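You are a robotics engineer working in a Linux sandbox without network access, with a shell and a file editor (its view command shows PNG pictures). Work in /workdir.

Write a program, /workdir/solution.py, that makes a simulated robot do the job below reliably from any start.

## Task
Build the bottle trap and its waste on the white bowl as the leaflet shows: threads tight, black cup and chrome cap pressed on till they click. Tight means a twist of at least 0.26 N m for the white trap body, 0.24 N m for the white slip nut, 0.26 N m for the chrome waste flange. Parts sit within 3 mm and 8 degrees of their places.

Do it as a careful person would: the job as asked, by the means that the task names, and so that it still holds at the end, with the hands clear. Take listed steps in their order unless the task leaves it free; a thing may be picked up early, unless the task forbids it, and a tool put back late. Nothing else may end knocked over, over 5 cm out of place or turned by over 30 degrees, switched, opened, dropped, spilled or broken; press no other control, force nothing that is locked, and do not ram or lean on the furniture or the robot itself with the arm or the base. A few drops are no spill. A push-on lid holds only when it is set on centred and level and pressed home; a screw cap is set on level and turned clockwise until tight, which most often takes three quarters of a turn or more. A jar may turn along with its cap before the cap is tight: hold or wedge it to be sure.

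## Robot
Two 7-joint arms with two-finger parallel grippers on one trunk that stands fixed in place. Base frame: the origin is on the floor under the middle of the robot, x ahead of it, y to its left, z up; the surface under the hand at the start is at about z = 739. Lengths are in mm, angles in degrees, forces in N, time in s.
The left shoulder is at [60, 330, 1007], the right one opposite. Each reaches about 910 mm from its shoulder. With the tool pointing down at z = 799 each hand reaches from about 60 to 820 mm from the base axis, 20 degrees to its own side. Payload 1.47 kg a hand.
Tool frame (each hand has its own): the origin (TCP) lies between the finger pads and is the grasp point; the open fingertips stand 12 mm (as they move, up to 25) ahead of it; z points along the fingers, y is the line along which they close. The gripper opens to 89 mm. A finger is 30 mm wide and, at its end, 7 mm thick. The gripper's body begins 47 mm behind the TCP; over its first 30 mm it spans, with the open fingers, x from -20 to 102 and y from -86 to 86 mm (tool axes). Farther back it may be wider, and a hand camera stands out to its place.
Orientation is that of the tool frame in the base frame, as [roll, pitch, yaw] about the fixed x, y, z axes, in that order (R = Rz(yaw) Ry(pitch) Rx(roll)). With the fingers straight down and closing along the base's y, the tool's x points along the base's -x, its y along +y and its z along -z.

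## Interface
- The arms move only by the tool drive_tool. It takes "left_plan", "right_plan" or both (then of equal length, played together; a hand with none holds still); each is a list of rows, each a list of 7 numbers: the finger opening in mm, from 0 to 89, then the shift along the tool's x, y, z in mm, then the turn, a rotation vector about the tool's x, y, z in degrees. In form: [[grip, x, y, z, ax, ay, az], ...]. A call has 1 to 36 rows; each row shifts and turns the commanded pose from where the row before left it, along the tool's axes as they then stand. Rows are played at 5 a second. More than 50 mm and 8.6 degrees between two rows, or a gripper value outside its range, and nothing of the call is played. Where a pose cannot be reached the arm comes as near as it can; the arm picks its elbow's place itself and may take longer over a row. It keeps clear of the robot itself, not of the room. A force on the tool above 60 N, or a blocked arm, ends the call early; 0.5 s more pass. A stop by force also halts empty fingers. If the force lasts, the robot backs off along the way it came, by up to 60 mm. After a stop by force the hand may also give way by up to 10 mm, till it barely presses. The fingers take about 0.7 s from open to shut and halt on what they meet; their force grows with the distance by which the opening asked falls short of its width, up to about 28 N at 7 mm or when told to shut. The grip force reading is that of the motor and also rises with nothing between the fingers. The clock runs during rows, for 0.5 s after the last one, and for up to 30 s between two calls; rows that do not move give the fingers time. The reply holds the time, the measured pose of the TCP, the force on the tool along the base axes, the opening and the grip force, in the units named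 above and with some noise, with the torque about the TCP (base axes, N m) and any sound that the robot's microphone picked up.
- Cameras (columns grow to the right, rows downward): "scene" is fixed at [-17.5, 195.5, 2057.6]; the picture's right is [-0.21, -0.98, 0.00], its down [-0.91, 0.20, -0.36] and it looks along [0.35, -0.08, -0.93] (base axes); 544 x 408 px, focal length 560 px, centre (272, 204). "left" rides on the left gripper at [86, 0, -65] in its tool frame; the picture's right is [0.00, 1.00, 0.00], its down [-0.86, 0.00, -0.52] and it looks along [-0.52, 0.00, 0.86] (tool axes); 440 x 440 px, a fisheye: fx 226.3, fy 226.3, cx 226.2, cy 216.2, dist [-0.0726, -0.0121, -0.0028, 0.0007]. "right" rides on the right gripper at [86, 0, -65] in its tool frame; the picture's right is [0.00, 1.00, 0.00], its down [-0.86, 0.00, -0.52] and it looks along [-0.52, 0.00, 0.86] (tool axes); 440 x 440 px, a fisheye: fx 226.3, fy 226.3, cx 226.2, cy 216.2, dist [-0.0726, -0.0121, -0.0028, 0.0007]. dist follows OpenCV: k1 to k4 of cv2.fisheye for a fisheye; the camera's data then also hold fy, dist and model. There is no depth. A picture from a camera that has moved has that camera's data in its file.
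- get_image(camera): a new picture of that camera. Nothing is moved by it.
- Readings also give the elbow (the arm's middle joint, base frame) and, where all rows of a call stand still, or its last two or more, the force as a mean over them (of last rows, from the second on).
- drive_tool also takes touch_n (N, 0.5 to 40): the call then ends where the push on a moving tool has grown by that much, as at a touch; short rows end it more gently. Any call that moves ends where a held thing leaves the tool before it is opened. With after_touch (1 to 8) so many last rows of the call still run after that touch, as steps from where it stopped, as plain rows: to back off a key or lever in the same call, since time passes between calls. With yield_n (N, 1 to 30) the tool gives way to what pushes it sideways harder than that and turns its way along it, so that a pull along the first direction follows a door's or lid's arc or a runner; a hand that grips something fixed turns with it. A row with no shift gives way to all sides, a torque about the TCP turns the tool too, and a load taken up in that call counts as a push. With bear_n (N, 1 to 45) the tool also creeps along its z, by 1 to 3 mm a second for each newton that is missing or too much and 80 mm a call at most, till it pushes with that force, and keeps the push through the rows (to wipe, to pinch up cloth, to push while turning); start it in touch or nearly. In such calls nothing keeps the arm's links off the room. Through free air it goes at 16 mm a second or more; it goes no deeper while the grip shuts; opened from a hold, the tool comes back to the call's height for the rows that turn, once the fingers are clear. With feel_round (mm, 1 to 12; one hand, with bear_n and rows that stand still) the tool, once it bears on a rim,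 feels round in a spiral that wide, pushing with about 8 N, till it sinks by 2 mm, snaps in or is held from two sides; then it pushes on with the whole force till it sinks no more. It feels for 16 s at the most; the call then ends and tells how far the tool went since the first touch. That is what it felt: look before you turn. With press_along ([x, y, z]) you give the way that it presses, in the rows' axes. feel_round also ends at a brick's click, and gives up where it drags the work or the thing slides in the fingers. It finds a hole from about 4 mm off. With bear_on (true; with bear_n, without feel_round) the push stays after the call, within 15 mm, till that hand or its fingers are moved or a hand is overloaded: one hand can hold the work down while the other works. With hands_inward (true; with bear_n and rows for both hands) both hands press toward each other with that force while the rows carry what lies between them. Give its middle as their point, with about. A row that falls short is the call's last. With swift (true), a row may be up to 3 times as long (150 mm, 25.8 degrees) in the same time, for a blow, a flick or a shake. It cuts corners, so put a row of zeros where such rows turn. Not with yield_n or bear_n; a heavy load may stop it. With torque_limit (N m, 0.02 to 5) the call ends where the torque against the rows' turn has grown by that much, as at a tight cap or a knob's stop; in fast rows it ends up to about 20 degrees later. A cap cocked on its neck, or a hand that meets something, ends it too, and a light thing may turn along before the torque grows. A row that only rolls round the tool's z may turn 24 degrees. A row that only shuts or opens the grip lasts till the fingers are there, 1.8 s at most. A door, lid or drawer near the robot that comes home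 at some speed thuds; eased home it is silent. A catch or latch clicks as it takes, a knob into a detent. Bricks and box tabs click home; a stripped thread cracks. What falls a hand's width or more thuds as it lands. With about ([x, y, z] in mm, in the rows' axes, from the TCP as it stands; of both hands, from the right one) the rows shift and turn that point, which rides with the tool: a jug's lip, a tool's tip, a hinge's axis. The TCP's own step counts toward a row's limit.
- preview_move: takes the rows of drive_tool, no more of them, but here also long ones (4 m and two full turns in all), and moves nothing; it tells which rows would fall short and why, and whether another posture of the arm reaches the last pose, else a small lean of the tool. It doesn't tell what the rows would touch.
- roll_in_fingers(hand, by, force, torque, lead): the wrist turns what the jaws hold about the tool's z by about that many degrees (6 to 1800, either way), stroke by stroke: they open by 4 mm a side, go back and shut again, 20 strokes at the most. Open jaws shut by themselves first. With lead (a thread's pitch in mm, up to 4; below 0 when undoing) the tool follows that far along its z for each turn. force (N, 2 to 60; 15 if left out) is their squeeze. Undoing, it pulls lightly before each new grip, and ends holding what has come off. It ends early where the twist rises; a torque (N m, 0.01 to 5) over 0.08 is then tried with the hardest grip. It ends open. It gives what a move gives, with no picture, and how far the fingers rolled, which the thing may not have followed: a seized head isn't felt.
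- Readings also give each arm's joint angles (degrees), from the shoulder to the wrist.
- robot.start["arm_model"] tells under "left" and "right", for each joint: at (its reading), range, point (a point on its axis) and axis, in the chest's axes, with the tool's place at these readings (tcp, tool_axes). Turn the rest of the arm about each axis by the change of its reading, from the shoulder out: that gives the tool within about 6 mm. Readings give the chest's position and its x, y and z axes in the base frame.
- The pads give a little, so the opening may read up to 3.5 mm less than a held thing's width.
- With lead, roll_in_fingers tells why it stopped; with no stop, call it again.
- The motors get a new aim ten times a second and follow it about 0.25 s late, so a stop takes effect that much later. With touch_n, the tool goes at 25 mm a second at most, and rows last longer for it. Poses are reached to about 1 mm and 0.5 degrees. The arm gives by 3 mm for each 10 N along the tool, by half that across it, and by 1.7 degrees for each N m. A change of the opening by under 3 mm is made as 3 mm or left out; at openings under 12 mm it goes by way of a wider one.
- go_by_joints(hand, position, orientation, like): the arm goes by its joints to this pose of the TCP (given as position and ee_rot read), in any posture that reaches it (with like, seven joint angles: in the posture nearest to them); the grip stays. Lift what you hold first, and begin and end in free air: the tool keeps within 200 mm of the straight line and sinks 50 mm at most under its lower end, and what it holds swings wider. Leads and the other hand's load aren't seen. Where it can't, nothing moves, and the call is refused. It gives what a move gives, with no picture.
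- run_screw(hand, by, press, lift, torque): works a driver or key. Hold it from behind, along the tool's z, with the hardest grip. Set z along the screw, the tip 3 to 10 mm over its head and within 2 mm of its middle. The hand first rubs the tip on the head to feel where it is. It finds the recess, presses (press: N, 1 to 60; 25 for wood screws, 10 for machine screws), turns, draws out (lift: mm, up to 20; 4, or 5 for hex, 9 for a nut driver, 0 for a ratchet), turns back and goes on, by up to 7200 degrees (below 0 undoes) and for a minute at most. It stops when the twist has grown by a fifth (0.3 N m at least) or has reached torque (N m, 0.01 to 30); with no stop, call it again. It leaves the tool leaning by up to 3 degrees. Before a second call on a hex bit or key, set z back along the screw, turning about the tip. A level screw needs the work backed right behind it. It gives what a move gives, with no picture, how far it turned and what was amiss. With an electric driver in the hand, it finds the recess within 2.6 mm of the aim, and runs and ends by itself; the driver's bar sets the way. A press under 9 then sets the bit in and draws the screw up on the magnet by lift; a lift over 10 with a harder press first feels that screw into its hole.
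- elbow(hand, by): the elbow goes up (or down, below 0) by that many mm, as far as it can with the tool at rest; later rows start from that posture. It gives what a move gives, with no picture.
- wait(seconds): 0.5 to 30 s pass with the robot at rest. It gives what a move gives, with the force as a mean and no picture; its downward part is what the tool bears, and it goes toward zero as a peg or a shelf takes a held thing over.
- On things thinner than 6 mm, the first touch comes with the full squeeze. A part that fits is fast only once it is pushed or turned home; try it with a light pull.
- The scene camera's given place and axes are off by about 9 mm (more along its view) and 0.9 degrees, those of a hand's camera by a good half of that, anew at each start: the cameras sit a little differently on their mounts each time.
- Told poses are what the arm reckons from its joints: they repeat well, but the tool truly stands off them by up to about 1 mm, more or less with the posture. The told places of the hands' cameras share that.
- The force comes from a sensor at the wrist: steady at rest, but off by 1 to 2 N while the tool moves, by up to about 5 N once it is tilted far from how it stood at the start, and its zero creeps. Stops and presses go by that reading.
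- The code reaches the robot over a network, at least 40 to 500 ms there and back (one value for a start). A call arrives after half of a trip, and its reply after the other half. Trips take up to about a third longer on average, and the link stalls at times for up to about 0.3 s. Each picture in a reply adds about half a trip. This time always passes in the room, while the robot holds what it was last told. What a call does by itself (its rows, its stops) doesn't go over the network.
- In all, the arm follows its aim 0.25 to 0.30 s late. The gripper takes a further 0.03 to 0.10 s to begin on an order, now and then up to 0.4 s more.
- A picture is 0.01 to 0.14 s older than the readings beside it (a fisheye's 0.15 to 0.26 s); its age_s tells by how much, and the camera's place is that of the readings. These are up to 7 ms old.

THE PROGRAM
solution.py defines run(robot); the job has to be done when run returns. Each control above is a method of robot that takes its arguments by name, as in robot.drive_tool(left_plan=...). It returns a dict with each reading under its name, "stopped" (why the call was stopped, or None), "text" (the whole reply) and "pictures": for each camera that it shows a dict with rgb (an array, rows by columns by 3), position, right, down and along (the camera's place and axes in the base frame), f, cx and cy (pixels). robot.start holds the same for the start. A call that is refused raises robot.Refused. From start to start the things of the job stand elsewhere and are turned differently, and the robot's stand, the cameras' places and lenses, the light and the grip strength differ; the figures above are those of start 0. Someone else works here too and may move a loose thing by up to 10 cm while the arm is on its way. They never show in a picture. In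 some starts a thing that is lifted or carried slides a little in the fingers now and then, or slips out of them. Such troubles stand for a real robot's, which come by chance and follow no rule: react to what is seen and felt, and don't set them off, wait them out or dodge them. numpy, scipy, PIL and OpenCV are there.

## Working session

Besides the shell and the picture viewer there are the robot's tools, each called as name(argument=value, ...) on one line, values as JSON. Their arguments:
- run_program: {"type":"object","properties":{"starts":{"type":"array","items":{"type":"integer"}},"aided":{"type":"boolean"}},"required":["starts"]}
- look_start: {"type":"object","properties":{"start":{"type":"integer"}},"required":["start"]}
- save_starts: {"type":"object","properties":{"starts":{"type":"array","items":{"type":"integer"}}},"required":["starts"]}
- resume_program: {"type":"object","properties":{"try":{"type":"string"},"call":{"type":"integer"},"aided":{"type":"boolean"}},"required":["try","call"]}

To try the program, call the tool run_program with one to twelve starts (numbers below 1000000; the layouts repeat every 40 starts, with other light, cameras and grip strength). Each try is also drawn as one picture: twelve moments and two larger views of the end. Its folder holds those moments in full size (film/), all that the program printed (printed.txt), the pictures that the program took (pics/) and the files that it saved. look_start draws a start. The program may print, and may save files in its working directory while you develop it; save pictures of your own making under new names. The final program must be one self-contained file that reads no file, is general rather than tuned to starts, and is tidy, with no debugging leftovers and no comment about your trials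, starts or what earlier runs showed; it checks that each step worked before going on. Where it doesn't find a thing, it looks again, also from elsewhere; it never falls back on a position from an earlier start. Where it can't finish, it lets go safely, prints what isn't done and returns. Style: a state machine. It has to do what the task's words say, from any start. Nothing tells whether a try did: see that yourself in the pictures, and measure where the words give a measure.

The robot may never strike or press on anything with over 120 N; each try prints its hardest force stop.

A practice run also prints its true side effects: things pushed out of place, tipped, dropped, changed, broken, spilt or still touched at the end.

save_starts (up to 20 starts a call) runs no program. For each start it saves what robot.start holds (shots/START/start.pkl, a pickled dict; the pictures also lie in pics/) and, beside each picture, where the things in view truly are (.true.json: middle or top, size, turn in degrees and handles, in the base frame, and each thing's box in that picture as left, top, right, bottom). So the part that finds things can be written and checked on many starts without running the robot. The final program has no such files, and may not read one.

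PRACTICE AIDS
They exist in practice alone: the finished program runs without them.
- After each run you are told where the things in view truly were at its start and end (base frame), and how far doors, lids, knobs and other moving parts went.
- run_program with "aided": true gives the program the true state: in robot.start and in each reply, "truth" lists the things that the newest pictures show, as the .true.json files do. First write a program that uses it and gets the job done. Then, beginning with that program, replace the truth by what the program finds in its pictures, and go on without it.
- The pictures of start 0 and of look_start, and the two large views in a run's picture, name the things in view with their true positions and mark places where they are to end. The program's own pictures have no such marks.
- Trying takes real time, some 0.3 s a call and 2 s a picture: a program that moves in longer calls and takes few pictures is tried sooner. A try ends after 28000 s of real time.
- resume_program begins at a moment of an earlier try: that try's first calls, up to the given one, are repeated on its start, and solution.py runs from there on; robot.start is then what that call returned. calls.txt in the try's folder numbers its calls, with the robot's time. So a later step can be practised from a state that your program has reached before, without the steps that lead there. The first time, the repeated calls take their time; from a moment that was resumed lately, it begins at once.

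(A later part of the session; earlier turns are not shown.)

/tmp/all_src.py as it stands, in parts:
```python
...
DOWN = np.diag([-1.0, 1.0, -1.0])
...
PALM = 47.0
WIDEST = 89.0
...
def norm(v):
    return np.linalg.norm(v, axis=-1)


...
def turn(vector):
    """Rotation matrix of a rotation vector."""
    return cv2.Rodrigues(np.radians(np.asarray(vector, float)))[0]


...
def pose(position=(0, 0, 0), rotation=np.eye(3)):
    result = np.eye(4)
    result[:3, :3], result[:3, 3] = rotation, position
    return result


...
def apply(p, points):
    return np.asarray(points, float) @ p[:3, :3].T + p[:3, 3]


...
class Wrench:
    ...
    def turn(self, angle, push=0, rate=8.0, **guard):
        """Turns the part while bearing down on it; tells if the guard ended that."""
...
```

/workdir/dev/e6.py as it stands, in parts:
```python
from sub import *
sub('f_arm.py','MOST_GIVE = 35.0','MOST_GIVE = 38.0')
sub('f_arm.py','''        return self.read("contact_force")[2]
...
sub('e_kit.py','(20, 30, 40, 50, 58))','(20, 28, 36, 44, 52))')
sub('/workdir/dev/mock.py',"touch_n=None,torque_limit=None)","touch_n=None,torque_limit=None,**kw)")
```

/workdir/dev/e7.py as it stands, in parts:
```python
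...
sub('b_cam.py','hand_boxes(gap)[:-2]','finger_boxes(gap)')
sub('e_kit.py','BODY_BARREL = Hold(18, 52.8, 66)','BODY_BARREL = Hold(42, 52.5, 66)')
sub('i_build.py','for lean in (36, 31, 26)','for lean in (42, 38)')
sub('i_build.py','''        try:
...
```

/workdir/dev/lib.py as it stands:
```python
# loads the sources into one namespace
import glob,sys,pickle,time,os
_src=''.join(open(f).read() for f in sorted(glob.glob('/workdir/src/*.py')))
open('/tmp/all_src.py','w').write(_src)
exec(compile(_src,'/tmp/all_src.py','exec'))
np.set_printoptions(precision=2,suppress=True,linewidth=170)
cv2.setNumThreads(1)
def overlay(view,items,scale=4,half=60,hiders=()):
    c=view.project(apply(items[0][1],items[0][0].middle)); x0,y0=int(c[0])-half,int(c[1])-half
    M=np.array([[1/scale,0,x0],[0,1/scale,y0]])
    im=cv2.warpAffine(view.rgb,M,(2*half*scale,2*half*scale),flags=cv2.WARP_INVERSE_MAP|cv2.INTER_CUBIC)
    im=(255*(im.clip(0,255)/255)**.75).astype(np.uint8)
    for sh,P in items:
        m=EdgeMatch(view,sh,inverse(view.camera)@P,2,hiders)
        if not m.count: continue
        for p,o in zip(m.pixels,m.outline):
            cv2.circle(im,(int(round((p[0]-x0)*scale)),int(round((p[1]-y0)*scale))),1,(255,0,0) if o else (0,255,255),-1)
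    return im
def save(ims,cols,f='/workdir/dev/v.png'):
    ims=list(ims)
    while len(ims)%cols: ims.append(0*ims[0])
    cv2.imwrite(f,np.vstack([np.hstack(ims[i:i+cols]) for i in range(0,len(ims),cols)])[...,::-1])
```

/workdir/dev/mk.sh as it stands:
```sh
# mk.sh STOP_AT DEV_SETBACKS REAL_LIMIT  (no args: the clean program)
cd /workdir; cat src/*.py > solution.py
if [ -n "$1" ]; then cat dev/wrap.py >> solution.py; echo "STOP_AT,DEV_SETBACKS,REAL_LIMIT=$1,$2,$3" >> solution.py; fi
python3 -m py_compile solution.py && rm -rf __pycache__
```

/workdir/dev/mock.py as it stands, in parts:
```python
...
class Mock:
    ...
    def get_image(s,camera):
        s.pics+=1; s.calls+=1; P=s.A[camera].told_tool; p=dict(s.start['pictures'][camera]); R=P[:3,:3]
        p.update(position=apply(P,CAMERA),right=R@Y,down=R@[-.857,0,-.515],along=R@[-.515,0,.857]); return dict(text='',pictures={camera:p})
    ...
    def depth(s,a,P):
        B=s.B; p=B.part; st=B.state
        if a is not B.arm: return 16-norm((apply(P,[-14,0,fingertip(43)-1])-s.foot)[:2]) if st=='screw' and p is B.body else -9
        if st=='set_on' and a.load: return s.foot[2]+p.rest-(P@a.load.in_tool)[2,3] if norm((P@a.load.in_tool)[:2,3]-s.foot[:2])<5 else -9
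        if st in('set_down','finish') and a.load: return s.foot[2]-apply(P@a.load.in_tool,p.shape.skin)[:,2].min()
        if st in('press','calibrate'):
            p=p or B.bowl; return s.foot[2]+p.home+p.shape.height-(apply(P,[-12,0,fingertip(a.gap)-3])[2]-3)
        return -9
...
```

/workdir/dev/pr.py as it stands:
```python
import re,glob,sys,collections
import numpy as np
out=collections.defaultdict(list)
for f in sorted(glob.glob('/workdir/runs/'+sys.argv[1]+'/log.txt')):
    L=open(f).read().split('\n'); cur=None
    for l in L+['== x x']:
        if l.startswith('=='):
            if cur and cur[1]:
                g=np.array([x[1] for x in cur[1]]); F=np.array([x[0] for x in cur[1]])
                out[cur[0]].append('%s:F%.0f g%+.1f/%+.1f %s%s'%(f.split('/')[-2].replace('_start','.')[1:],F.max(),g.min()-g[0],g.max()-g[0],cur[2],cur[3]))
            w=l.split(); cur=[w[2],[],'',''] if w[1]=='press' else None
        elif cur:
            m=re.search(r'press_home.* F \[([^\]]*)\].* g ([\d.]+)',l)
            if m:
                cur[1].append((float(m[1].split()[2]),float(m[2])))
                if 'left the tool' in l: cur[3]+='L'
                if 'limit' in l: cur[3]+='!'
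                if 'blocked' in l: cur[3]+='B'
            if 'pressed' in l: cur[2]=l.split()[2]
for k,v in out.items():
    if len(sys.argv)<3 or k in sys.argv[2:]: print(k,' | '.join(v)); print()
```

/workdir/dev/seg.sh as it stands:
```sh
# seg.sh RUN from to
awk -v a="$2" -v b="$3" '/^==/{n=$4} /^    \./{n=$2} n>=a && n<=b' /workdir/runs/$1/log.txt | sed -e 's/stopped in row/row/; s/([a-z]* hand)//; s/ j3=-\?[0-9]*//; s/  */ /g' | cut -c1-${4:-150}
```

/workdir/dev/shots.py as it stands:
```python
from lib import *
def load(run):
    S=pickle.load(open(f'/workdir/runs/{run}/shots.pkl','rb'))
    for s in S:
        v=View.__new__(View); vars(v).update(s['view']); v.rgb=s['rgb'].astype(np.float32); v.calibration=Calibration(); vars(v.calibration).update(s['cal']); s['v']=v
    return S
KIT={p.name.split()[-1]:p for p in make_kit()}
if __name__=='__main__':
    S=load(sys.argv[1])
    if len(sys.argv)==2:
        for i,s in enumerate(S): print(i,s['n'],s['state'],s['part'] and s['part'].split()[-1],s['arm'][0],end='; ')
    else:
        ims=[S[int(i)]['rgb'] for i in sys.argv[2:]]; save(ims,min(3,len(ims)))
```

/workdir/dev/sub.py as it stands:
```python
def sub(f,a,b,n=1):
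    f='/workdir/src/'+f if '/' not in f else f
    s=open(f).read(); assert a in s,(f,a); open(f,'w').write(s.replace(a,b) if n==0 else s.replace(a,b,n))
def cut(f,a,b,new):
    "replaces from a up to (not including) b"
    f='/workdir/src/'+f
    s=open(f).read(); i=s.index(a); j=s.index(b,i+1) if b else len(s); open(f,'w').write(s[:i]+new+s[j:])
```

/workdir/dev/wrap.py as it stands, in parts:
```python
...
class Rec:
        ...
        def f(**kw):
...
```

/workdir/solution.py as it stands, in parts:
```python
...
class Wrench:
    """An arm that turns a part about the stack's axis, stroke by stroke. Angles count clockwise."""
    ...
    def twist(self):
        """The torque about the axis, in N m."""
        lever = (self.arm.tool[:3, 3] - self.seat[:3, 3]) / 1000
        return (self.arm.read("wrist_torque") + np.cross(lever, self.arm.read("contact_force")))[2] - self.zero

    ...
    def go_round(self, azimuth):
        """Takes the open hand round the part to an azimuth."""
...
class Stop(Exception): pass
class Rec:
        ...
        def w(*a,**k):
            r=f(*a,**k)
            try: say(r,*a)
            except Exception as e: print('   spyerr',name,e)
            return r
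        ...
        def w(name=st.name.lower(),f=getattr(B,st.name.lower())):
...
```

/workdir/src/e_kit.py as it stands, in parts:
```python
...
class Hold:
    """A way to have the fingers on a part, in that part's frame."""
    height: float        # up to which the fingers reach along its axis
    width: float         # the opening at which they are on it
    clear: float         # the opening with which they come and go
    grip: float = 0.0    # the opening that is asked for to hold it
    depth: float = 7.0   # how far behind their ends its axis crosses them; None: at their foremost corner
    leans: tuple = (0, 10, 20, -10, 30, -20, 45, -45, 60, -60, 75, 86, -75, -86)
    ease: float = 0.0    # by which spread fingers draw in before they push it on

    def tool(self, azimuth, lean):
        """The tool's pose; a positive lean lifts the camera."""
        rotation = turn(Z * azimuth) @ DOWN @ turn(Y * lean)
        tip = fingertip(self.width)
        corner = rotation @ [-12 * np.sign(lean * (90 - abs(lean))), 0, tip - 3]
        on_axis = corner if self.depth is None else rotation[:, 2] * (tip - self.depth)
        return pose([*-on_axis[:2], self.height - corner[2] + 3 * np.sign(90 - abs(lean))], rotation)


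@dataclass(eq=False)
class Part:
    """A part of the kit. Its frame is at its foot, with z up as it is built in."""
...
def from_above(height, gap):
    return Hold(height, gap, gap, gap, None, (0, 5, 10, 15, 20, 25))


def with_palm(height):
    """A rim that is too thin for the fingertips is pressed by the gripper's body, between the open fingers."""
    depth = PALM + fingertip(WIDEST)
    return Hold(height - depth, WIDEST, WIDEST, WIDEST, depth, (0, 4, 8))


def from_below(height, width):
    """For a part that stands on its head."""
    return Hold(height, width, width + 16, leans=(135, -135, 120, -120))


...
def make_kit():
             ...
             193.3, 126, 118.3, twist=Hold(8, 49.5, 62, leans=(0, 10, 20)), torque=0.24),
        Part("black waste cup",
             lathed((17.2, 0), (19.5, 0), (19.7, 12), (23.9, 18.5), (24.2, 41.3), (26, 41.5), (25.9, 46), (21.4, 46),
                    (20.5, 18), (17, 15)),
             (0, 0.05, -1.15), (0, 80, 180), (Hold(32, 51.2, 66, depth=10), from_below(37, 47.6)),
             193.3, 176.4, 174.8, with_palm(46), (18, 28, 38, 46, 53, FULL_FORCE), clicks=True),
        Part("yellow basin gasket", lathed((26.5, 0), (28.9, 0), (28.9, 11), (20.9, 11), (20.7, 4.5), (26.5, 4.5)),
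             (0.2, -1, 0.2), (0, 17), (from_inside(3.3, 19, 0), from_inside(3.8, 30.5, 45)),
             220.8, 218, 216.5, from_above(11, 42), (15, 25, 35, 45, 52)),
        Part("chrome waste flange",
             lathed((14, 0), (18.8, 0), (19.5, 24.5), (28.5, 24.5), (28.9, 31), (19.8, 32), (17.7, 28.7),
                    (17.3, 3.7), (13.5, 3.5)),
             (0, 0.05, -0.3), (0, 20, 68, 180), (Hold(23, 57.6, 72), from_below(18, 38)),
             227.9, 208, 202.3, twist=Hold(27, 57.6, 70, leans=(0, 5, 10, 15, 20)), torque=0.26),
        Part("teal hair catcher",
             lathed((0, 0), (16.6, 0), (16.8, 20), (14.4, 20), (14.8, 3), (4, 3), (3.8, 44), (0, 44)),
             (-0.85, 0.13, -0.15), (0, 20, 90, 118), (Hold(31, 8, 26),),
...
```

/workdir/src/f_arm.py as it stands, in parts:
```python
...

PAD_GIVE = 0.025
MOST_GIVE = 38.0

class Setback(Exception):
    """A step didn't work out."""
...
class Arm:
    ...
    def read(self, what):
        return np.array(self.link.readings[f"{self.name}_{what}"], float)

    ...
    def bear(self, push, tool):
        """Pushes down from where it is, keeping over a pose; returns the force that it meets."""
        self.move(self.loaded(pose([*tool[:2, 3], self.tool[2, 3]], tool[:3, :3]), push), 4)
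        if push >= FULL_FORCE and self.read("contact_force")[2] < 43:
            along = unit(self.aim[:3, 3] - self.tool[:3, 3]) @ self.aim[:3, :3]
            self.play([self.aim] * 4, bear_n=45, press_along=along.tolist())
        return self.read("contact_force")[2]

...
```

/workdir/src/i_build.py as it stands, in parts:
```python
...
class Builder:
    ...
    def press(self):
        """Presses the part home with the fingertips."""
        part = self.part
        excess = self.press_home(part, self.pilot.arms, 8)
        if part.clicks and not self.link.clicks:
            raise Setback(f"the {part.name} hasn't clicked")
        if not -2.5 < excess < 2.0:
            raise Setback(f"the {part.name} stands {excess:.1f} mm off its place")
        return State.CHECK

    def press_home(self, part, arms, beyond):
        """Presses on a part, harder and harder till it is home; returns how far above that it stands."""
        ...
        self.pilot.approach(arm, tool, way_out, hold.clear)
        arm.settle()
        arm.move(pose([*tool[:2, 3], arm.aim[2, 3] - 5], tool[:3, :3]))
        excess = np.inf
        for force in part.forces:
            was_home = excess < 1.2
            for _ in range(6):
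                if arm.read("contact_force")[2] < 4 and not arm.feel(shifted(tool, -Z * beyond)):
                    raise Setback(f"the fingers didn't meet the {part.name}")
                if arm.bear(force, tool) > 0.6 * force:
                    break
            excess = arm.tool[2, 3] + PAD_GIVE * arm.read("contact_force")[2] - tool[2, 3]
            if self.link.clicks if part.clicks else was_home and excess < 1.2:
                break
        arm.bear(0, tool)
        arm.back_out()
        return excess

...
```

```bash
cd /workdir/dev; python3 pr.py '03[12]*' seal washer gasket cap cup| fold -w 220; cat > t25.py <<'EOF'
import pickle,glob,sys,numpy as np
from lib import *
for d in sorted(glob.glob('/workdir/runs/'+sys.argv[1])):
    S=pickle.load(open(d+'/shots.pkl','rb')); out=[]
    b=None
    for s in S:
        if s['state']=='check':
            T=s['T']; b=T['white trap bowl']['centre']; p=T[s['part']]; pp=T['grey inlet pipe']
            o=np.array(p['centre'][:2])-b[:2]
            e='%s:%.0f(p%d)'%(s['part'].split()[-1][:4],norm(o),pp['tilt'])
            if s['part'].split()[-1] not in('seal','body') and (not out or out[-1]!=e): out.append(e)
    print(d.split('/')[-1],' '.join(out))
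EOF
OMP_NUM_THREADS=1 python3 t25.py '03[12]*' 2>&1 | cut -c1-200
```

```text
seal 31.10:F18 g-0.4/+1.4 -0.2L | 31.14:F24 g-0.4/+2.4 -1.4L | 31.19:F27 g-0.8/+1.5 -0.1L | 31.20:F26 g+0.0/+2.4 -0.4L | 31.21:F35 g-1.1/+2.3 -0.2L | 31.25:F44 g+0.0/+4.9 -0.7L | 31.26:F16 g-0.8/+1.2 -1.2L | 31.27:F16 g+
0.0/+1.3 -0.3 | 31.28:F35 g-0.9/+3.3 -0.7L | 31.30:F35 g+0.0/+3.1 -0.3L | 31.35:F16 g+0.0/+1.2 -0.3L | 31.38:F26 g+0.0/+2.4 -0.3L | 32.11:F18 g+0.0/+1.2 -0.3L | 32.12:F23 g-2.8/+0.4 -0.9L | 32.16:F18 g+0.0/+1.0 -0.3L | 3
2.19:F26 g+0.0/+2.3 -0.3L | 32.20:F35 g+0.0/+3.6 -0.4L | 32.21:F24 g-0.7/+2.3 -1.1L | 32.23:F34 g+0.0/+2.4 -0.0L | 32.28:F26 g+0.0/+2.0 -0.3L | 32.29:F19 g-0.3/+1.1 -0.2L | 32.30:F23 g-0.9/+1.6 -0.9L | 32.35:F16 g+0.0/+0
.9 -0.2L | 32.7:F18 g+0.0/+1.2 -0.1L

washer 31.10:F19 g+0.0/+1.1 -0.7L | 31.14:F20 g+0.0/+1.2 -0.8L | 31.21:F2 g+0.0/+0.0 ! | 31.25:F19 g+0.0/+1.3 -0.6L | 31.26:F19 g+0.0/+1.3 -0.5L | 31.27:F20 g+0.0/+1.3 -0.2L | 31.28:F1 g+0.0/+0.0  | 31.28:F1 g+0.0/+0.0  
| 31.30:F19 g+0.0/+1.2 -0.5L | 31.38:F19 g+0.0/+1.2 -0.4L | 32.11:F18 g+0.0/+1.2 -0.6L | 32.12:F19 g+0.0/+1.2 -0.7L | 32.16:F19 g+0.0/+1.3 -0.8L | 32.19:F18 g+0.0/+1.2 -0.7L | 32.20:F21 g+0.0/+1.6 -0.6L | 32.21:F20 g+0.0
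/+1.1 -0.8L | 32.23:F18 g+0.0/+1.2 -0.5L | 32.28:F27 g+0.0/+2.4 -0.5L | 32.29:F18 g+0.0/+1.1 -0.6L | 32.7:F19 g+0.0/+1.2 -0.8L

cup 31.10:F24 g-0.4/+1.1 0.2L | 31.14:F16 g+0.0/+1.2 0.0 | 31.25:F15 g+0.0/+0.7 0.3 | 31.26:F15 g+0.0/+0.7 0.1 | 31.27:F14 g+0.0/+0.9 0.7 | 31.30:F36 g-3.5/+6.8 -2.1L | 31.30:F16 g+0.0/+1.3 0.5 | 31.38:F16 g+0.0/+1.2 0.3
 | 32.11:F16 g-4.4/+0.4 0.7L | 32.12:F13 g+0.0/+0.8 -0.0 | 32.16:F16 g-0.7/+1.0 -0.2 | 32.19:F14 g+0.0/+2.0 -0.9 | 32.20:F14 g-0.4/+0.4 -0.4L | 32.21:F13 g-2.7/+4.2 -1.0L | 32.23:F16 g+0.0/+5.2 -0.9L | 32.28:F15 g-0.3/+0
.9 0.1 | 32.29:F14 g+0.0/+0.9 -0.2 | 32.7:F22 g-1.2/+2.4 0.5L

gasket 31.10:F22 g-0.9/+0.6 0.6L | 31.14:F22 g+0.0/+1.6 0.1L | 31.25:F20 g+0.0/+1.6 0.4L | 31.26:F21 g-0.4/+1.2 0.2L | 31.27:F21 g+0.0/+1.7 0.4L | 31.30:F22 g+0.0/+1.6 0.3L | 31.38:F22 g-0.4/+2.0 0.3L | 32.11:F22 g-0.4/+
1.6 0.3L | 32.12:F22 g-9.2/+1.5 0.5L | 32.16:F21 g-0.6/+0.7 0.4L | 32.19:F21 g+0.0/+1.6 -0.1L | 32.20:F20 g+0.0/+1.2 0.4L | 32.21:F21 g+0.0/+1.9 0.2L | 32.23:F21 g-9.6/+1.6 0.4L | 32.28:F21 g-0.9/+1.1 0.6L | 32.29:F22 g-
0.3/+1.2 0.3L | 32.7:F21 g+0.0/+1.6 0.5L

cap 31.10:F23 g+0.0/+0.0 -1.5 | 31.14:F39 g+0.0/+0.0 -1.1 | 31.25:F15 g+0.0/+0.0 -1.3 | 31.26:F43 g+0.0/+0.0 -0.7 | 31.27:F14 g+0.0/+0.0 -1.2 | 31.38:F15 g+0.0/+0.0 -1.1 | 32.11:F23 g+0.0/+0.0 -0.4 | 32.12:F23 g+0.0/+0.0
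 -0.0 | 32.16:F16 g+0.0/+0.0 -0.3 | 32.19:F15 g+0.0/+0.0 -0.3 | 32.20:F13 g+0.0/+0.0 -0.3 | 32.21:F15 g+0.0/+0.0 -0.3 | 32.23:F23 g+0.0/+0.0 -0.1 | 32.29:F22 g+0.0/+0.0 -0.2 | 32.7:F14 g+0.0/+0.0 -0.0

031_start10 pipe:1(p0) wash:0(p0) nut:0(p0) cup:0(p0) gask:0(p0) flan:1(p0) catc:1(p0) cap:1(p0)
031_start14 pipe:0(p0) wash:0(p0) nut:0(p0) cup:0(p0) gask:1(p0) flan:0(p0) catc:0(p0) cap:1(p0)
031_start19 pipe:0(p0)
031_start20 
031_start21 pipe:0(p0)
031_start25 pipe:0(p0) wash:0(p0) nut:0(p0) cup:0(p0) gask:1(p0) flan:0(p0) catc:1(p0) cap:1(p0)
031_start26 pipe:0(p0) wash:0(p0) nut:0(p0) cup:1(p0) gask:1(p0) flan:0(p0) catc:0(p0) cap:1(p0)
031_start27 pipe:0(p0) wash:0(p1) nut:0(p0) cup:0(p0) gask:0(p0) flan:0(p0) catc:1(p0) cap:0(p0)
031_start28 pipe:117(p80)
031_start30 pipe:0(p0) wash:0(p0) nut:0(p0) cup:0(p0) gask:1(p0) flan:0(p0)
031_start35 pipe:1(p0)
031_start38 pipe:0(p0) wash:0(p0) nut:0(p0) cup:1(p0) gask:1(p0) flan:1(p0) catc:1(p0) cap:0(p0)
032_start11 pipe:0(p0) wash:0(p0) nut:0(p0) cup:0(p0) gask:0(p0) flan:0(p0) catc:1(p0) cap:1(p0)
032_start12 pipe:0(p0) wash:1(p0) nut:1(p0) cup:0(p0) gask:1(p0) flan:1(p0) catc:0(p0) catc:1(p0) cap:1(p0)
032_start16 pipe:0(p0) wash:0(p0) nut:0(p0) cup:0(p0) gask:0(p0) flan:0(p0) catc:0(p0) cap:0(p0)
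032_start19 pipe:0(p0) wash:0(p0) nut:0(p0) cup:0(p0) gask:0(p0) flan:0(p0) catc:1(p0) cap:0(p0)
032_start20 pipe:1(p0) wash:0(p0) nut:0(p0) cup:0(p0) gask:0(p0) flan:1(p0) catc:1(p0) cap:1(p0)
032_start21 pipe:0(p0) wash:0(p0) nut:0(p0) cup:0(p0) gask:0(p0) flan:0(p0) catc:1(p0) cap:0(p0)
032_start23 pipe:0(p0) wash:1(p0) nut:0(p0) cup:0(p0) gask:0(p0) flan:1(p0) catc:1(p0) cap:1(p0)
032_start28 pipe:0(p1) wash:1(p0) nut:0(p0) cup:0(p0) gask:0(p0)
032_start29 pipe:1(p0) wash:1(p0) nut:0(p0) cup:1(p0) gask:0(p0) flan:1(p0) catc:1(p0) cap:1(p0)
032_start30 
032_start35 
032_start7 pipe:0(p0) wash:1(p0) nut:0(p0) cup:0(p0) gask:0(p0) flan:0(p0) catc:0(p0) cap:1(p0)
```

```bash
cd /workdir/dev; cat > /tmp/ed.py <<'EOF'
from sub import *
cut('e_kit.py','def with_palm(height):','def from_below','''def with_palm(height):
    return PalmHold(height, WIDEST, WIDEST, leans=(0, 2, 4, 7, 10), give=0)


''')
sub('e_kit.py','''    ease: float = 0.0    # by which spread fingers draw in before they push it on
''','''    ease: float = 0.0    # by which spread fingers draw in before they push it on
    give: float = 0.025  # by which the pads yield to each newton
''')
sub('e_kit.py','''@dataclass(eq=False)
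class Part:''','''class PalmHold(Hold):
    """The gripper's body lies on a rim that the fingertips would slide off."""

    def tool(self, azimuth, lean):
        rotation = turn(Z * azimuth) @ DOWN @ turn(Y * lean)
        return pose(Z * (self.height + 18 * rotation[2, 0]) + PALM * rotation[:, 2], rotation)


@dataclass(eq=False)
class Part:''')
sub('e_kit.py','from_above(11, 42)','with_palm(11)')
sub('f_arm.py','PAD_GIVE = 0.025\n','')
sub('i_build.py','''                if arm.bear(force, tool) > 0.6 * force:
                    break
            excess = arm.tool[2, 3] + PAD_GIVE * arm.read("contact_force")[2] - tool[2, 3]
''','''                met = arm.bear(force, tool)
                excess = arm.tool[2, 3] + hold.give * met - tool[2, 3]
                if excess < -beyond:
                    raise Setback(f"the hand has slid off the {part.name}")
                if met > 0.6 * force:
                    break
''')
sub('i_build.py','''raise Setback(f"the fingers didn't meet the {part.name}")''','''raise Setback(f"the hand didn't meet the {part.name}")''')
sub('i_build.py','''"""Presses the part home with the fingertips."""''','''"""Presses the part home."""''')
sub('i_build.py','self.press_home(part, self.pilot.arms, 8)','self.press_home(part, self.pilot.arms, 5)')
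sub('/workdir/dev/mock.py','''p=p or B.bowl; return''','''p=B.bowl if st=='calibrate' else p
            if isinstance(p.press,PalmHold): return s.foot[2]+p.home+p.shape.height-apply(P,[-18,0,-47])[2]
            return''')
EOF
PYTHONPATH=. python3 /tmp/ed.py; sed -n '/def depth/,/return -9/p' mock.py; export OMP_NUM_THREADS=1; python3 mock.py 35 & python3 mock.py 28; wait;  python3 -c "
from lib import *
print(with_palm(95).tool(0,10))"
```

```text
    def depth(s,a,P):
        B=s.B; p=B.part; st=B.state
        if a is not B.arm: return 16-norm((apply(P,[-14,0,fingertip(43)-1])-s.foot)[:2]) if st=='screw' and p is B.body else -9
        if st=='set_on' and a.load: return s.foot[2]+p.rest-(P@a.load.in_tool)[2,3] if norm((P@a.load.in_tool)[:2,3]-s.foot[:2])<5 else -9
        if st in('set_down','finish') and a.load: return s.foot[2]-apply(P@a.load.in_tool,p.shape.skin)[:,2].min()
        if st in('press','calibrate'):
            p=B.bowl if st=='calibrate' else p
            if isinstance(p.press,PalmHold): return s.foot[2]+p.home+p.shape.height-apply(P,[-18,0,-47])[2]
            return s.foot[2]+p.home+p.shape.height-(apply(P,[-12,0,fingertip(a.gap)-3])[2]-3)
        return -9
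35 OK cpu 56 t 1177 calls 769 pics 102 seal:l0 body:l-44 - W38/6.5/d-24 pipe:l20 washer:l45 nut:l10 cup:r30 gasket:l45 flange:l20 catcher:l30 cap:r30
28 OK cpu 61 t 1158 calls 750 pics 102 seal:r0 body:r-59 - W38/3.2/d-24 pipe:l20 washer:l45 nut:r10 cup:l20 gasket:r45 flange:r20 catcher:r20 cap:r20
[[-0.98  0.   -0.17 -8.16]
 [ 0.    1.    0.    0.  ]
 [ 0.17  0.   -0.98 51.84]
 [ 0.    0.    0.    1.  ]]
```

```bash
cd /workdir; grep "^==" runs/032_start28/log.txt | grep flange | head -12;  a=$(grep "== set_on flange" runs/032_start28/log.txt | head -1 | awk '{print $4}'); sh dev/seg.sh 032_start28 $a 630 170
```

```text
== locate flange 577 990s real 2319
== grasp flange 587 1004s real 2334
== set_on flange 596 1017s real 2354
== screw flange 605 1031s real 2383
== recover flange 626 1071s real 2611
== inspect flange 628 1074s real 2613
== grasp flange 635 1084s real 2622
== set_on flange 644 1098s real 2641
== screw flange 651 1107s real 2661
== recover flange 671 1147s real 2879
== inspect flange 673 1150s real 2881
== screw flange 680 1159s real 2891
== set_on flange 596 1017s real 2354
 . 597 1019s r go<approach 3 [ 584. -151. 921.2] F [ 0.7 0.8 -1. ] Tz 0.03 g 56.9 
 . 598 1021s r go<approach J [ 617.2 -60.2 1093.4] F [ 0.9 0.3 -0.6] Tz 0.01 g 56.9 dq3
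 . 599 1023s r go<approach 5 [ 668. -36.1 1037. ] F [ 0.8 0.3 -0.7] Tz 0.01 g 56.9 
 fit see_load flange 0.69 moved [ 0.3 0.4 -0. ] true [672.0, -34.0, 1004.0] z243 yaw-161 t0 err [0.2 0.2 0.6] t0.3 yaw-105
 fit see_load flange 0.70 moved [-0.3 0.3 -1.4] true [672.0, -34.0, 1004.0] z243 yaw-161 t0 err [-0.3 0.2 -0.8] t0.6 yaw-105
 fit see_load flange 0.69 moved [-0.4 0.3 -1.7] true [672.0, -34.0, 1004.0] z243 yaw-161 t0 err [-0.4 0.1 -1.1] t0.6 yaw-105
 support 0.87 [ 0. -0.1 0. ] true [672.0, -34.0, 967.0] z217 yaw42 t0 err [0.2 0.6 0.5] t0.0 yaw-0
 . 602 1025s r set_on<run 2 [ 667.3 -34.9 1025.9] F [ 1. 0.6 -0.7] Tz 0.01 g 56.9 
 . 603 1029s r lower<set_on 13 [ 668. -35.2 1001.9] F [1.1 0.3 0.8] Tz 0.01 g 56.9 row 13 : TOUCH
 . 604 1030s r set_grip<let_go 1 [ 668.1 -35.2 1001.8] F [1.2 0.5 0.4] Tz 0.01 g 72.4 
 . 605 1031s r back_out<let_go 3 [ 668.2 -36.1 1036.9] F [0.7 0.5 0. ] Tz 0.00 g 72.4 
== screw flange 605 1031s real 2383
 . 606 1032s r set_grip<go 1 [ 667.9 -35.7 1036.7] F [0.9 0.5 0.3] Tz 0.00 g 69.1 
 . 607 1034s r go<approach J [ 673.2 -38. 1037.6] F [0.8 0.5 0. ] Tz 0.05 g 69.1 dq1
 wrench right 20 -226.1576187641206 -82.1576187641206
 . 608 1035s l set_grip<go 1 [ 360.1 440.1 1086.9] F [-0.6 0.2 0.6] Tz 0.00 g 69.7 
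 . 609 1038s l go<approach J [673. 25.7 953.7] F [2.3 1. 1. ] Tz -0.30 g 69.7 dq1
 . 610 1040s l reach_in<screw_held 10 [672.8 -21.5 943.1] F [1.5 0.9 1. ] Tz -0.20 g 69.7 
 . 611 1042s l set_grip<screw_held 1 [672.7 -21.4 943.4] F [1.2 0.9 1.2] Tz -0.18 g 46.8 
 . 612 1044s r reach_in<descend 7 [ 672.7 -38.3 1004.6] F [0.4 0.4 0.2] Tz 0.04 g 69.1 
 twist 0.04 turned 0
 . 613 1046s r set_grip<bear 1 [ 673.2 -38.4 1005.2] F [ 1.2 0.8 -0.2] Tz 0.04 g 56.9 
 . 614 1047s r bear<turn 2 [ 672.9 -38.2 1005.1] F [2.5 0.3 5.2] Tz 0.06 g 56.9 
 . 615 1052s r turn<run_on 18 [ 668.8 -30.5 1004.8] F [ 1.6 -0.8 0.7] Tz -0.02 g 56.9 row 18 : the torque grew by the amount asked
 . 616 1054s r bear<turn 2 [ 669. -30.1 1004.7] F [ 1. -1.9 6.1] Tz 0.02 g 56.9 
 . 617 1058s r turn<run_on 18 [ 672.8 -38.8 1005.4] F [1.1 0.1 6.4] Tz 0.05 g 56.9 
 . 618 1059s r bear<release 2 [ 672.9 -38.3 1005.5] F [ 0.4 -0.1 1.2] Tz 0.05 g 56.9 
 . 619 1060s r set_grip<release 1 [ 672.8 -38. 1005.2] F [0.6 0.5 0.2] Tz 0.05 g 70.0 
 . 620 1064s r go_round<turn 18 [ 669. -30.4 1004.5] F [ 1. -2.1 0.3] Tz 0.04 g 70.0 
 twist 0.00 turned 0
 . 621 1066s r set_grip<bear 1 [ 668.4 -29.4 1004.2] F [ 1. -1.8 -0.2] Tz 0.04 g 58.0 
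 . 622 1066s r bear<turn 1 [ 668.9 -29.5 1004.2] F [ 0.6 -1.9 4.5] Tz 0.02 g 58.0 
 . 623 1068s r turn<run_on 6 [ 666.9 -33.3 1004.2] F [ 0.4 -1.4 4.4] Tz 0.04 g 58.0 
 . 624 1070s l set_grip<screw_held 1 [672. -21.4 943.5] F [1.5 0.3 0.6] Tz -0.21 g 70.0 
 . 625 1070s r bear<release 1 [ 667.3 -33.3 1004.3] F [ 0.9 -0.9 0.7] Tz 0.05 g 57.6 
 . 626 1071s r set_grip<release 1 [ 667.3 -33.4 1004.3] F [ 0.8 -0.6 -0.3] Tz 0.03 g 69.7 
SCREW: the thread of the chrome waste flange has jammed
== recover flange 626 1071s real 2611
 . 627 1073s l back_out<recover 4 [671.8 25.5 953. ] F [1.5 0.4 0.7] Tz -0.20 g 70.0 
 . 628 1074s r back_out<recover 3 [ 667.3 -33.3 1037.8] F [ 0.6 0.2 -0.7] Tz -0.01 g 69.7 
== inspect flange 628 1074s real 2613
 . 629 1077s l go<park J [ 359. 439.9 1087. ] F [-0.9 -0.2 0.4] Tz -0.01 g 70.0 dq1
 . 630 1078s r go<look_at J [ 659.3 -39.6 1033.1] F [ 0.4 -0.3 -0.3] Tz 0.02 g 69.7 dq1
```

```bash
cd /workdir; grep -H "torque grew" runs/03[12]*/log.txt | grep "run_on" | sed -e 's/stopped in row/row/; s/ j3=-\?[0-9]*//; s/  */ /g; s/runs.//; s/.log.txt//; s/the torque.*//' | awk '$7>9' | cut -c1-150; sh dev/seg.sh 032_start28 655 671 170
```

```text
031_start10: . 224 395s l turn<run_on 36 [524.4 59.5 880.3] F [-0.4 0.5 0.7] Tz 0.00 g 42.0 row 18 (left hand): 
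031_start10: . 410 718s l turn<run_on 36 [523.8 62.1 896.9] F [0.3 0.8 1.3] Tz -0.15 g 49.3 row 26 (left hand): 
031_start10: . 585 1010s l turn<run_on 36 [524.4 62.3 998.5] F [-0.6 0.5 1.5] Tz -0.17 g 58.1 row 26 (left hand): 
031_start14: . 230 436s r turn<run_on 36 [610.8 -11.5 886.9] F [ 0. -0.4 1.1] Tz -0.01 g 41.6 row 30 (right hand): 
031_start14: . 422 789s r turn<run_on 36 [611.1 -12.7 903.6] F [ 0.8 -0.6 0.6] Tz -0.13 g 50.0 row 23 (right hand): 
031_start14: . 595 1106s r turn<run_on 36 [ 609.2 -12.6 1004.8] F [ 0.5 -0.4 0.6] Tz -0.26 g 57.6 row 26 (right hand): 
031_start19: . 245 435s l turn<run_on 36 [535.1 30.8 887.8] F [ 0.3 -0.5 0.1] Tz -0.01 g 42.1 row 27 (left hand): 
031_start20: . 243 444s l turn<run_on 36 [554. 53.1 889.7] F [0.5 0. 0.1] Tz 0.01 g 41.6 row 28 (left hand): 
031_start21: . 225 387s l turn<run_on 36 [446.5 73.1 886.7] F [0.5 0.6 0.8] Tz -0.01 g 42.2 row 26 (left hand): 
031_start25: . 245 442s l turn<run_on 36 [507.6 8.8 882. ] F [-0.6 -0.2 1.5] Tz 0.01 g 41.9 row 28 (left hand): 
031_start25: . 463 827s l turn<run_on 36 [508.7 9.6 898.7] F [-0.6 0.4 0.7] Tz -0.15 g 49.7 row 23 (left hand): 
031_start25: . 639 1143s l turn<run_on 36 [508.1 9.1 999.6] F [ 0.5 -0.3 0.3] Tz -0.17 g 57.6 row 26 (left hand): 
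031_start26: . 220 402s r turn<run_on 36 [608.8 -46.4 872.6] F [-0.6 0.1 1.1] Tz 0.01 g 42.0 row 29 (right hand): 
031_start26: . 414 764s r turn<run_on 36 [607.6 -46.5 888.8] F [0.5 1.3 0.6] Tz -0.11 g 49.6 row 23 (right hand): 
031_start26: . 583 1056s r turn<run_on 36 [608.3 -46.7 990.3] F [-0.3 0.2 0.5] Tz -0.14 g 57.1 row 26 (right hand): 
031_start27: . 221 399s l turn<run_on 36 [516.8 28.9 876.3] F [-0.6 0.9 0.5] Tz 0.02 g 41.6 row 29 (left hand): 
031_start27: . 408 708s l turn<run_on 36 [517.3 29.7 892.5] F [ 0.9 -0.4 0.7] Tz -0.14 g 49.1 row 22 (left hand): 
031_start27: . 599 1011s l turn<run_on 36 [517.9 29.6 994. ] F [-0.9 0.8 1.2] Tz -0.20 g 58.0 row 26 (left hand): 
031_start28: . 226 406s r turn<run_on 36 [672.4 -34.2 878.6] F [ 0.3 -0.2 1.9] Tz -0.01 g 41.9 row 28 (right hand): 
031_start30: . 221 476s r turn<run_on 36 [563.8 -40.1 878.4] F [1.1 0.2 0.3] Tz 0.00 g 41.2 row 27 (right hand): 
031_start30: . 533 1091s r turn<run_on 36 [563.4 -39.8 894.8] F [1. 0.4 0.5] Tz -0.16 g 49.3 row 23 (right hand): 
031_start30: . 722 1471s r turn<run_on 36 [563.3 -39.6 996.4] F [1.2 0.3 0.2] Tz -0.27 g 58.0 row 26 (right hand): 
031_start35: . 242 446s l turn<run_on 20 [681.8 28.6 880.4] F [ 1.1 -0.5 0.2] Tz 0.02 g 41.1 row 7 (left hand): 
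031_start38: . 225 482s l turn<run_on 36 [493.2 50. 877.1] F [-0.2 -0.2 0.6] Tz -0.02 g 42.0 row 29 (left hand): 
031_start38: . 425 889s l turn<run_on 36 [492.4 50.4 892.9] F [ 1.1 -1.3 0.4] Tz -0.20 g 49.6 row 23 (left hand): 
031_start38: . 616 1264s l turn<run_on 36 [492.6 51.5 994.1] F [-0.3 -0.5 0.3] Tz -0.23 g 57.6 row 27 (left hand): 
032_start11: . 225 444s r turn<run_on 36 [630. -53.6 879.1] F [-0.3 0.4 1. ] Tz -0.01 g 42.0 row 27 (right hand): 
032_start11: . 432 845s r turn<run_on 36 [630.2 -53.2 896.2] F [0.3 0.4 1. ] Tz -0.16 g 49.2 row 23 (right hand): 
032_start11: . 605 1176s r turn<run_on 36 [629.5 -53.2 998.1] F [-0.7 0. 0.8] Tz -0.16 g 57.6 row 26 (right hand): 
032_start12: . 251 471s r turn<run_on 36 [530.5 -26.4 878.9] F [0.3 0.5 0.2] Tz 0.00 g 41.6 row 28 (right hand): 
032_start12: . 443 818s r turn<run_on 36 [531.2 -26.7 898.4] F [-0.2 -1.4 0.1] Tz -0.14 g 49.1 row 23 (right hand): 
032_start12: . 623 1139s r turn<run_on 36 [ 530. -25.3 1000. ] F [-0.5 1.3 0.6] Tz -0.04 g 58.0 row 26 (right hand): 
032_start16: . 225 399s l turn<run_on 36 [545. 6. 880.4] F [ 0.6 -0.2 0.5] Tz -0.03 g 41.6 row 28 (left hand): 
032_start16: . 437 768s l turn<run_on 36 [543.6 4.5 897.8] F [0.3 0.3 0.1] Tz -0.16 g 49.5 row 23 (left hand): 
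032_start16: . 597 1033s l turn<run_on 36 [543.2 4.2 999.1] F [ 0.1 -0.6 0.3] Tz -0.33 g 58.1 row 26 (left hand): 
032_start19: . 245 436s l turn<run_on 36 [534.6 30.8 888.9] F [-0.5 0.3 0.6] Tz -0.03 g 42.1 row 27 (left hand): 
032_start19: . 438 776s l turn<run_on 36 [534.7 31.1 903.6] F [-0.6 0.1 0.7] Tz -0.18 g 49.9 row 23 (left hand): 
032_start19: . 616 1067s l turn<run_on 36 [ 534.4 30.9 1005.1] F [-0.2 -0.7 -0.2] Tz -0.14 g 57.7 row 26 (left hand): 
032_start20: . 245 445s l turn<run_on 36 [553.9 53.3 888. ] F [0.4 0.1 0.3] Tz 0.01 g 42.0 row 27 (left hand): 
032_start20: . 427 775s l turn<run_on 36 [554.9 54.2 908.1] F [-0.1 0.1 0.5] Tz -0.16 g 50.0 row 23 (left hand): 
032_start20: . 605 1086s l turn<run_on 36 [ 554.5 52.7 1008.1] F [ 0. -0.8 -0.4] Tz -0.08 g 57.2 row 26 (left hand): 
032_start21: . 225 385s l turn<run_on 36 [445.3 72.6 886.3] F [0.3 0.7 0.9] Tz 0.00 g 41.4 row 25 (left hand): 
032_start21: . 424 714s l turn<run_on 36 [446.2 73.1 905.6] F [0. 0.4 0.3] Tz -0.15 g 49.8 row 23 (left hand): 
032_start21: . 637 1051s l turn<run_on 36 [ 446.5 71.7 1007.1] F [ 0. 0.2 -0.1] Tz -0.20 g 58.1 row 26 (left hand): 
032_start23: . 244 420s l turn<run_on 36 [522. 3.2 879.3] F [-0.4 0.1 1.3] Tz -0.01 g 41.6 row 28 (left hand): 
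032_start23: . 438 753s l turn<run_on 36 [522. 2.7 897.7] F [ 0.1 -0.1 1.1] Tz -0.14 g 50.1 row 23 (left hand): 
032_start23: . 616 1050s l turn<run_on 36 [521.7 2.1 999.5] F [ 0.7 -0.7 1.5] Tz -0.04 g 57.6 row 26 (left hand): 
032_start28: . 234 413s r turn<run_on 36 [671.8 -34.2 878.3] F [0.2 0.2 1.7] Tz -0.03 g 41.9 row 28 (right hand): 
032_start28: . 452 805s r turn<run_on 24 [668.5 -29.5 898.9] F [ 0.1 -1.3 1.1] Tz -0.11 g 50.0 row 21 (right hand): 
032_start28: . 615 1052s r turn<run_on 18 [ 668.8 -30.5 1004.8] F [ 1.6 -0.8 0.7] Tz -0.02 g 56.9 row 18 (right hand): 
032_start28: . 660 1128s r turn<run_on 18 [ 669. -30.8 1004.7] F [ 2. -0.5 -0.3] Tz -0.01 g 57.6 row 18 (right hand): 
032_start28: . 688 1178s r turn<run_on 18 [ 668.4 -31.8 1004.9] F [ 1.3 -0.7 0.3] Tz -0.03 g 57.2 row 16 (right hand): 
032_start28: . 733 1256s r turn<run_on 18 [ 668.3 -30.5 1004.4] F [ 1.8 -1.1 0.4] Tz -0.03 g 57.6 row 18 (right hand): 
032_start28: . 767 1323s r turn<run_on 18 [ 669.8 -31.1 1004.7] F [ 1.5 -0.9 0.2] Tz -0.02 g 56.9 row 18 (right hand): 
032_start29: . 312 506s l turn<run_on 36 [475.9 75.8 872.5] F [-0.8 0.4 0.4] Tz -0.01 g 41.2 row 27 (left hand): 
032_start29: . 513 841s l turn<run_on 36 [475.9 75.8 891. ] F [-1.1 0.7 -0.6] Tz -0.18 g 49.3 row 23 (left hand): 
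032_start29: . 688 1124s l turn<run_on 36 [476.3 77. 992.8] F [-0.8 1. -0.1] Tz -0.23 g 57.1 row 26 (left hand): 
032_start30: . 220 479s r turn<run_on 36 [562.1 -39.3 878.9] F [ 1. 0.4 -0.1] Tz -0.01 g 41.2 row 30 (right hand): 
032_start35: . 257 462s l turn<run_on 20 [681.8 28.8 880.4] F [ 0.6 -0.2 0.4] Tz 0.01 g 41.7 row 11 (left hand): 
032_start7: . 237 485s l turn<run_on 36 [467.1 1.1 877.6] F [0.1 0.1 0.5] Tz 0.01 g 42.0 row 31 (left hand): 
032_start7: . 418 844s l turn<run_on 36 [468.7 2.3 899.2] F [-0.9 0.8 1.5] Tz -0.15 g 50.0 row 23 (left hand): 
032_start7: . 601 1205s l turn<run_on 36 [467.2 2.4 999.1] F [-1.3 0.3 0.5] Tz -0.17 g 57.6 row 26 (left hand): 
 . 655 1117s l reach_in<screw_held 10 [673.3 -21.1 943.4] F [1.7 0.8 0.9] Tz -0.23 g 70.0 
 . 656 1119s l set_grip<screw_held 1 [673.1 -21.4 943.5] F [1.5 0.6 1. ] Tz -0.23 g 47.2 
 . 657 1121s r reach_in<descend 7 [ 673.1 -37.5 1005. ] F [0.9 0.7 0.2] Tz 0.06 g 68.8 
 twist 0.06 turned 0
 . 658 1123s r set_grip<bear 1 [ 673.4 -37.7 1005. ] F [1.2 0.9 0.2] Tz 0.06 g 57.6 
 . 659 1124s r bear<turn 2 [ 673.3 -37.7 1004.9] F [1.5 1.1 5.5] Tz 0.05 g 57.6 
 . 660 1128s r turn<run_on 18 [ 669. -30.8 1004.7] F [ 2. -0.5 -0.3] Tz -0.01 g 57.6 row 18 : the torque grew by the amount asked
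 . 661 1130s r bear<turn 2 [ 668.4 -31.2 1004.5] F [ 2. -1.2 5.6] Tz -0.01 g 57.6 
 . 662 1134s r turn<run_on 17 [ 672.9 -38. 1005.2] F [2. 1.2 5.5] Tz 0.00 g 57.6 
 . 663 1134s r bear<release 2 [ 673.1 -37.7 1005.3] F [0.5 0.5 0.1] Tz 0.05 g 57.6 
 . 664 1136s r set_grip<release 1 [ 673.1 -37.7 1005.3] F [ 0.7 0.8 -0.8] Tz 0.06 g 70.4 
 . 665 1140s r go_round<turn 18 [ 668.9 -29.2 1004.4] F [ 0.7 -1.5 -0.1] Tz 0.02 g 70.4 
 twist -0.04 turned 0
 . 666 1141s r set_grip<bear 1 [ 669.1 -29.5 1004.5] F [ 1.1 -1.4 2. ] Tz 0.03 g 56.9 
 . 667 1142s r bear<turn 1 [ 668.7 -29.5 1004.5] F [ 1.2 -1. 4.9] Tz 0.02 g 56.9 
 . 668 1144s r turn<run_on 6 [ 667. -33.1 1004.7] F [ 1.5 -0.2 4.8] Tz 0.00 g 56.9 
 . 669 1145s l set_grip<screw_held 1 [672. -21.4 943.7] F [1.8 0.8 0.9] Tz -0.25 g 70.0 
 . 670 1146s r bear<release 2 [ 667.3 -32.7 1004.8] F [ 0.9 -0.3 0.8] Tz 0.02 g 56.9 
 . 671 1147s r set_grip<release 1 [ 667.9 -33.3 1004.3] F [ 0.7 -0.2 -0.2] Tz 0.02 g 70.0 
SCREW: the thread of the chrome waste flange has jammed
== recover flange 671 1147s real 2879
```

```bash
cd /workdir; grep -n "PalmHold\|with_palm" src/*.py | head; sh dev/mk.sh 12 2 1500; cd dev; python3 rs.py 032_start28:605; cat >> ../solution.py <<'EOF'
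def EXPERIMENT(B,rec):
    def run_on(w,push,beyond):
        for k in range(20):
            f=w.turn(24,push,torque_limit=0.2); t=w.twist(); print('   T',f,w.azimuth,w.arm.read('wrist_torque')*100)
            if f or t>.25: break
            if k%3==2: rec.get_image(camera=w.arm.name); print(rec.T['chrome waste flange'],rec.T['black waste cup']['yaw'])
        w.go_round(w.high)
        for k in range(6):
            w.go_round(w.azimuth-24); w.twist()
        raise Stop('x')
    Wrench.run_on=run_on
EOF
```

```text
src/e_kit.py:24:class PalmHold(Hold):
src/e_kit.py:73:def with_palm(height):
src/e_kit.py:74:    return PalmHold(height, WIDEST, WIDEST, leans=(0, 2, 4, 7, 10), give=0)
src/e_kit.py:123:             128.3, 124.5, 98, with_palm(95), (20, 28, 36, 44, 52)),
src/e_kit.py:135:             193.3, 176.4, 174.8, with_palm(46), (18, 28, 38, 46, 53, FULL_FORCE), clicks=True),
src/e_kit.py:138:             220.8, 218, 216.5, with_palm(11), (15, 25, 35, 45, 52)),
032_start28 screw 1030.9
```

resume_program(try="032_start28", call=605, aided=true)

```text
start 28: the program ran to its end; ended at 1108 s after 60 calls; force stops 0; side effects: none; picture: runs/035_start28/film.png
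truly, at the start (base frame, mm): green bowl seal middle [577.0, 76.0, 749.0], turned -95.0 degrees; grey inlet pipe middle [683.0, 59.0, 792.0], turned 47.0 degrees; blue cone washer middle [547.0, 265.0, 749.0], turned -56.0 degrees; yellow basin gasket middle [661.0, -335.0, 750.0], turned 42.0 degrees; teal hair catcher middle [603.0, -241.0, 767.0], turned -95.0 degrees; white trap body middle [698.0, 199.0, 769.0], turned -63.0 degrees; white slip nut middle [493.0, -194.0, 755.0], turned -104.0 degrees; black waste cup middle [761.0, 66.0, 768.0], turned -167.0 degrees; chrome waste flange middle [586.0, -146.0, 761.0], turned -116.0 degrees; chrome waste cap middle [550.0, -315.0, 754.0], turned 121.0 degrees; trap parts board middle [628.0, -29.0, 748.0], turned -96.0 degrees; white trap bowl middle [673.0, -34.0, 773.0], turned -96.0 degrees
truly, at the end (base frame, mm): green bowl seal middle [672.0, -33.0, 799.0], turned 78.0 degrees; grey inlet pipe middle [673.0, -33.0, 890.0], turned -80.0 degrees; blue cone washer middle [672.0, -33.0, 874.0], turned 29.0 degrees; yellow basin gasket middle [673.0, -33.0, 967.0], turned 41.0 degrees; teal hair catcher middle [603.0, -241.0, 767.0], turned -95.0 degrees; white trap body middle [671.0, -47.0, 831.0], turned -95.0 degrees; white slip nut middle [672.0, -33.0, 873.0], turned -12.0 degrees; black waste cup middle [673.0, -33.0, 943.0], turned -168.0 degrees; chrome waste flange middle [673.0, -33.0, 966.0], turned 79.0 degrees; chrome waste cap middle [550.0, -315.0, 754.0], turned 121.0 degrees; white trap bowl middle [672.0, -33.0, 773.0], turned 38.0 degrees; trap parts board middle [628.0, -29.0, 748.0], turned -96.0 degrees; trap leaflet middle [913.0, -123.0, 869.0], turned -95.0 degrees
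x built 7 t=1108 real=465
```

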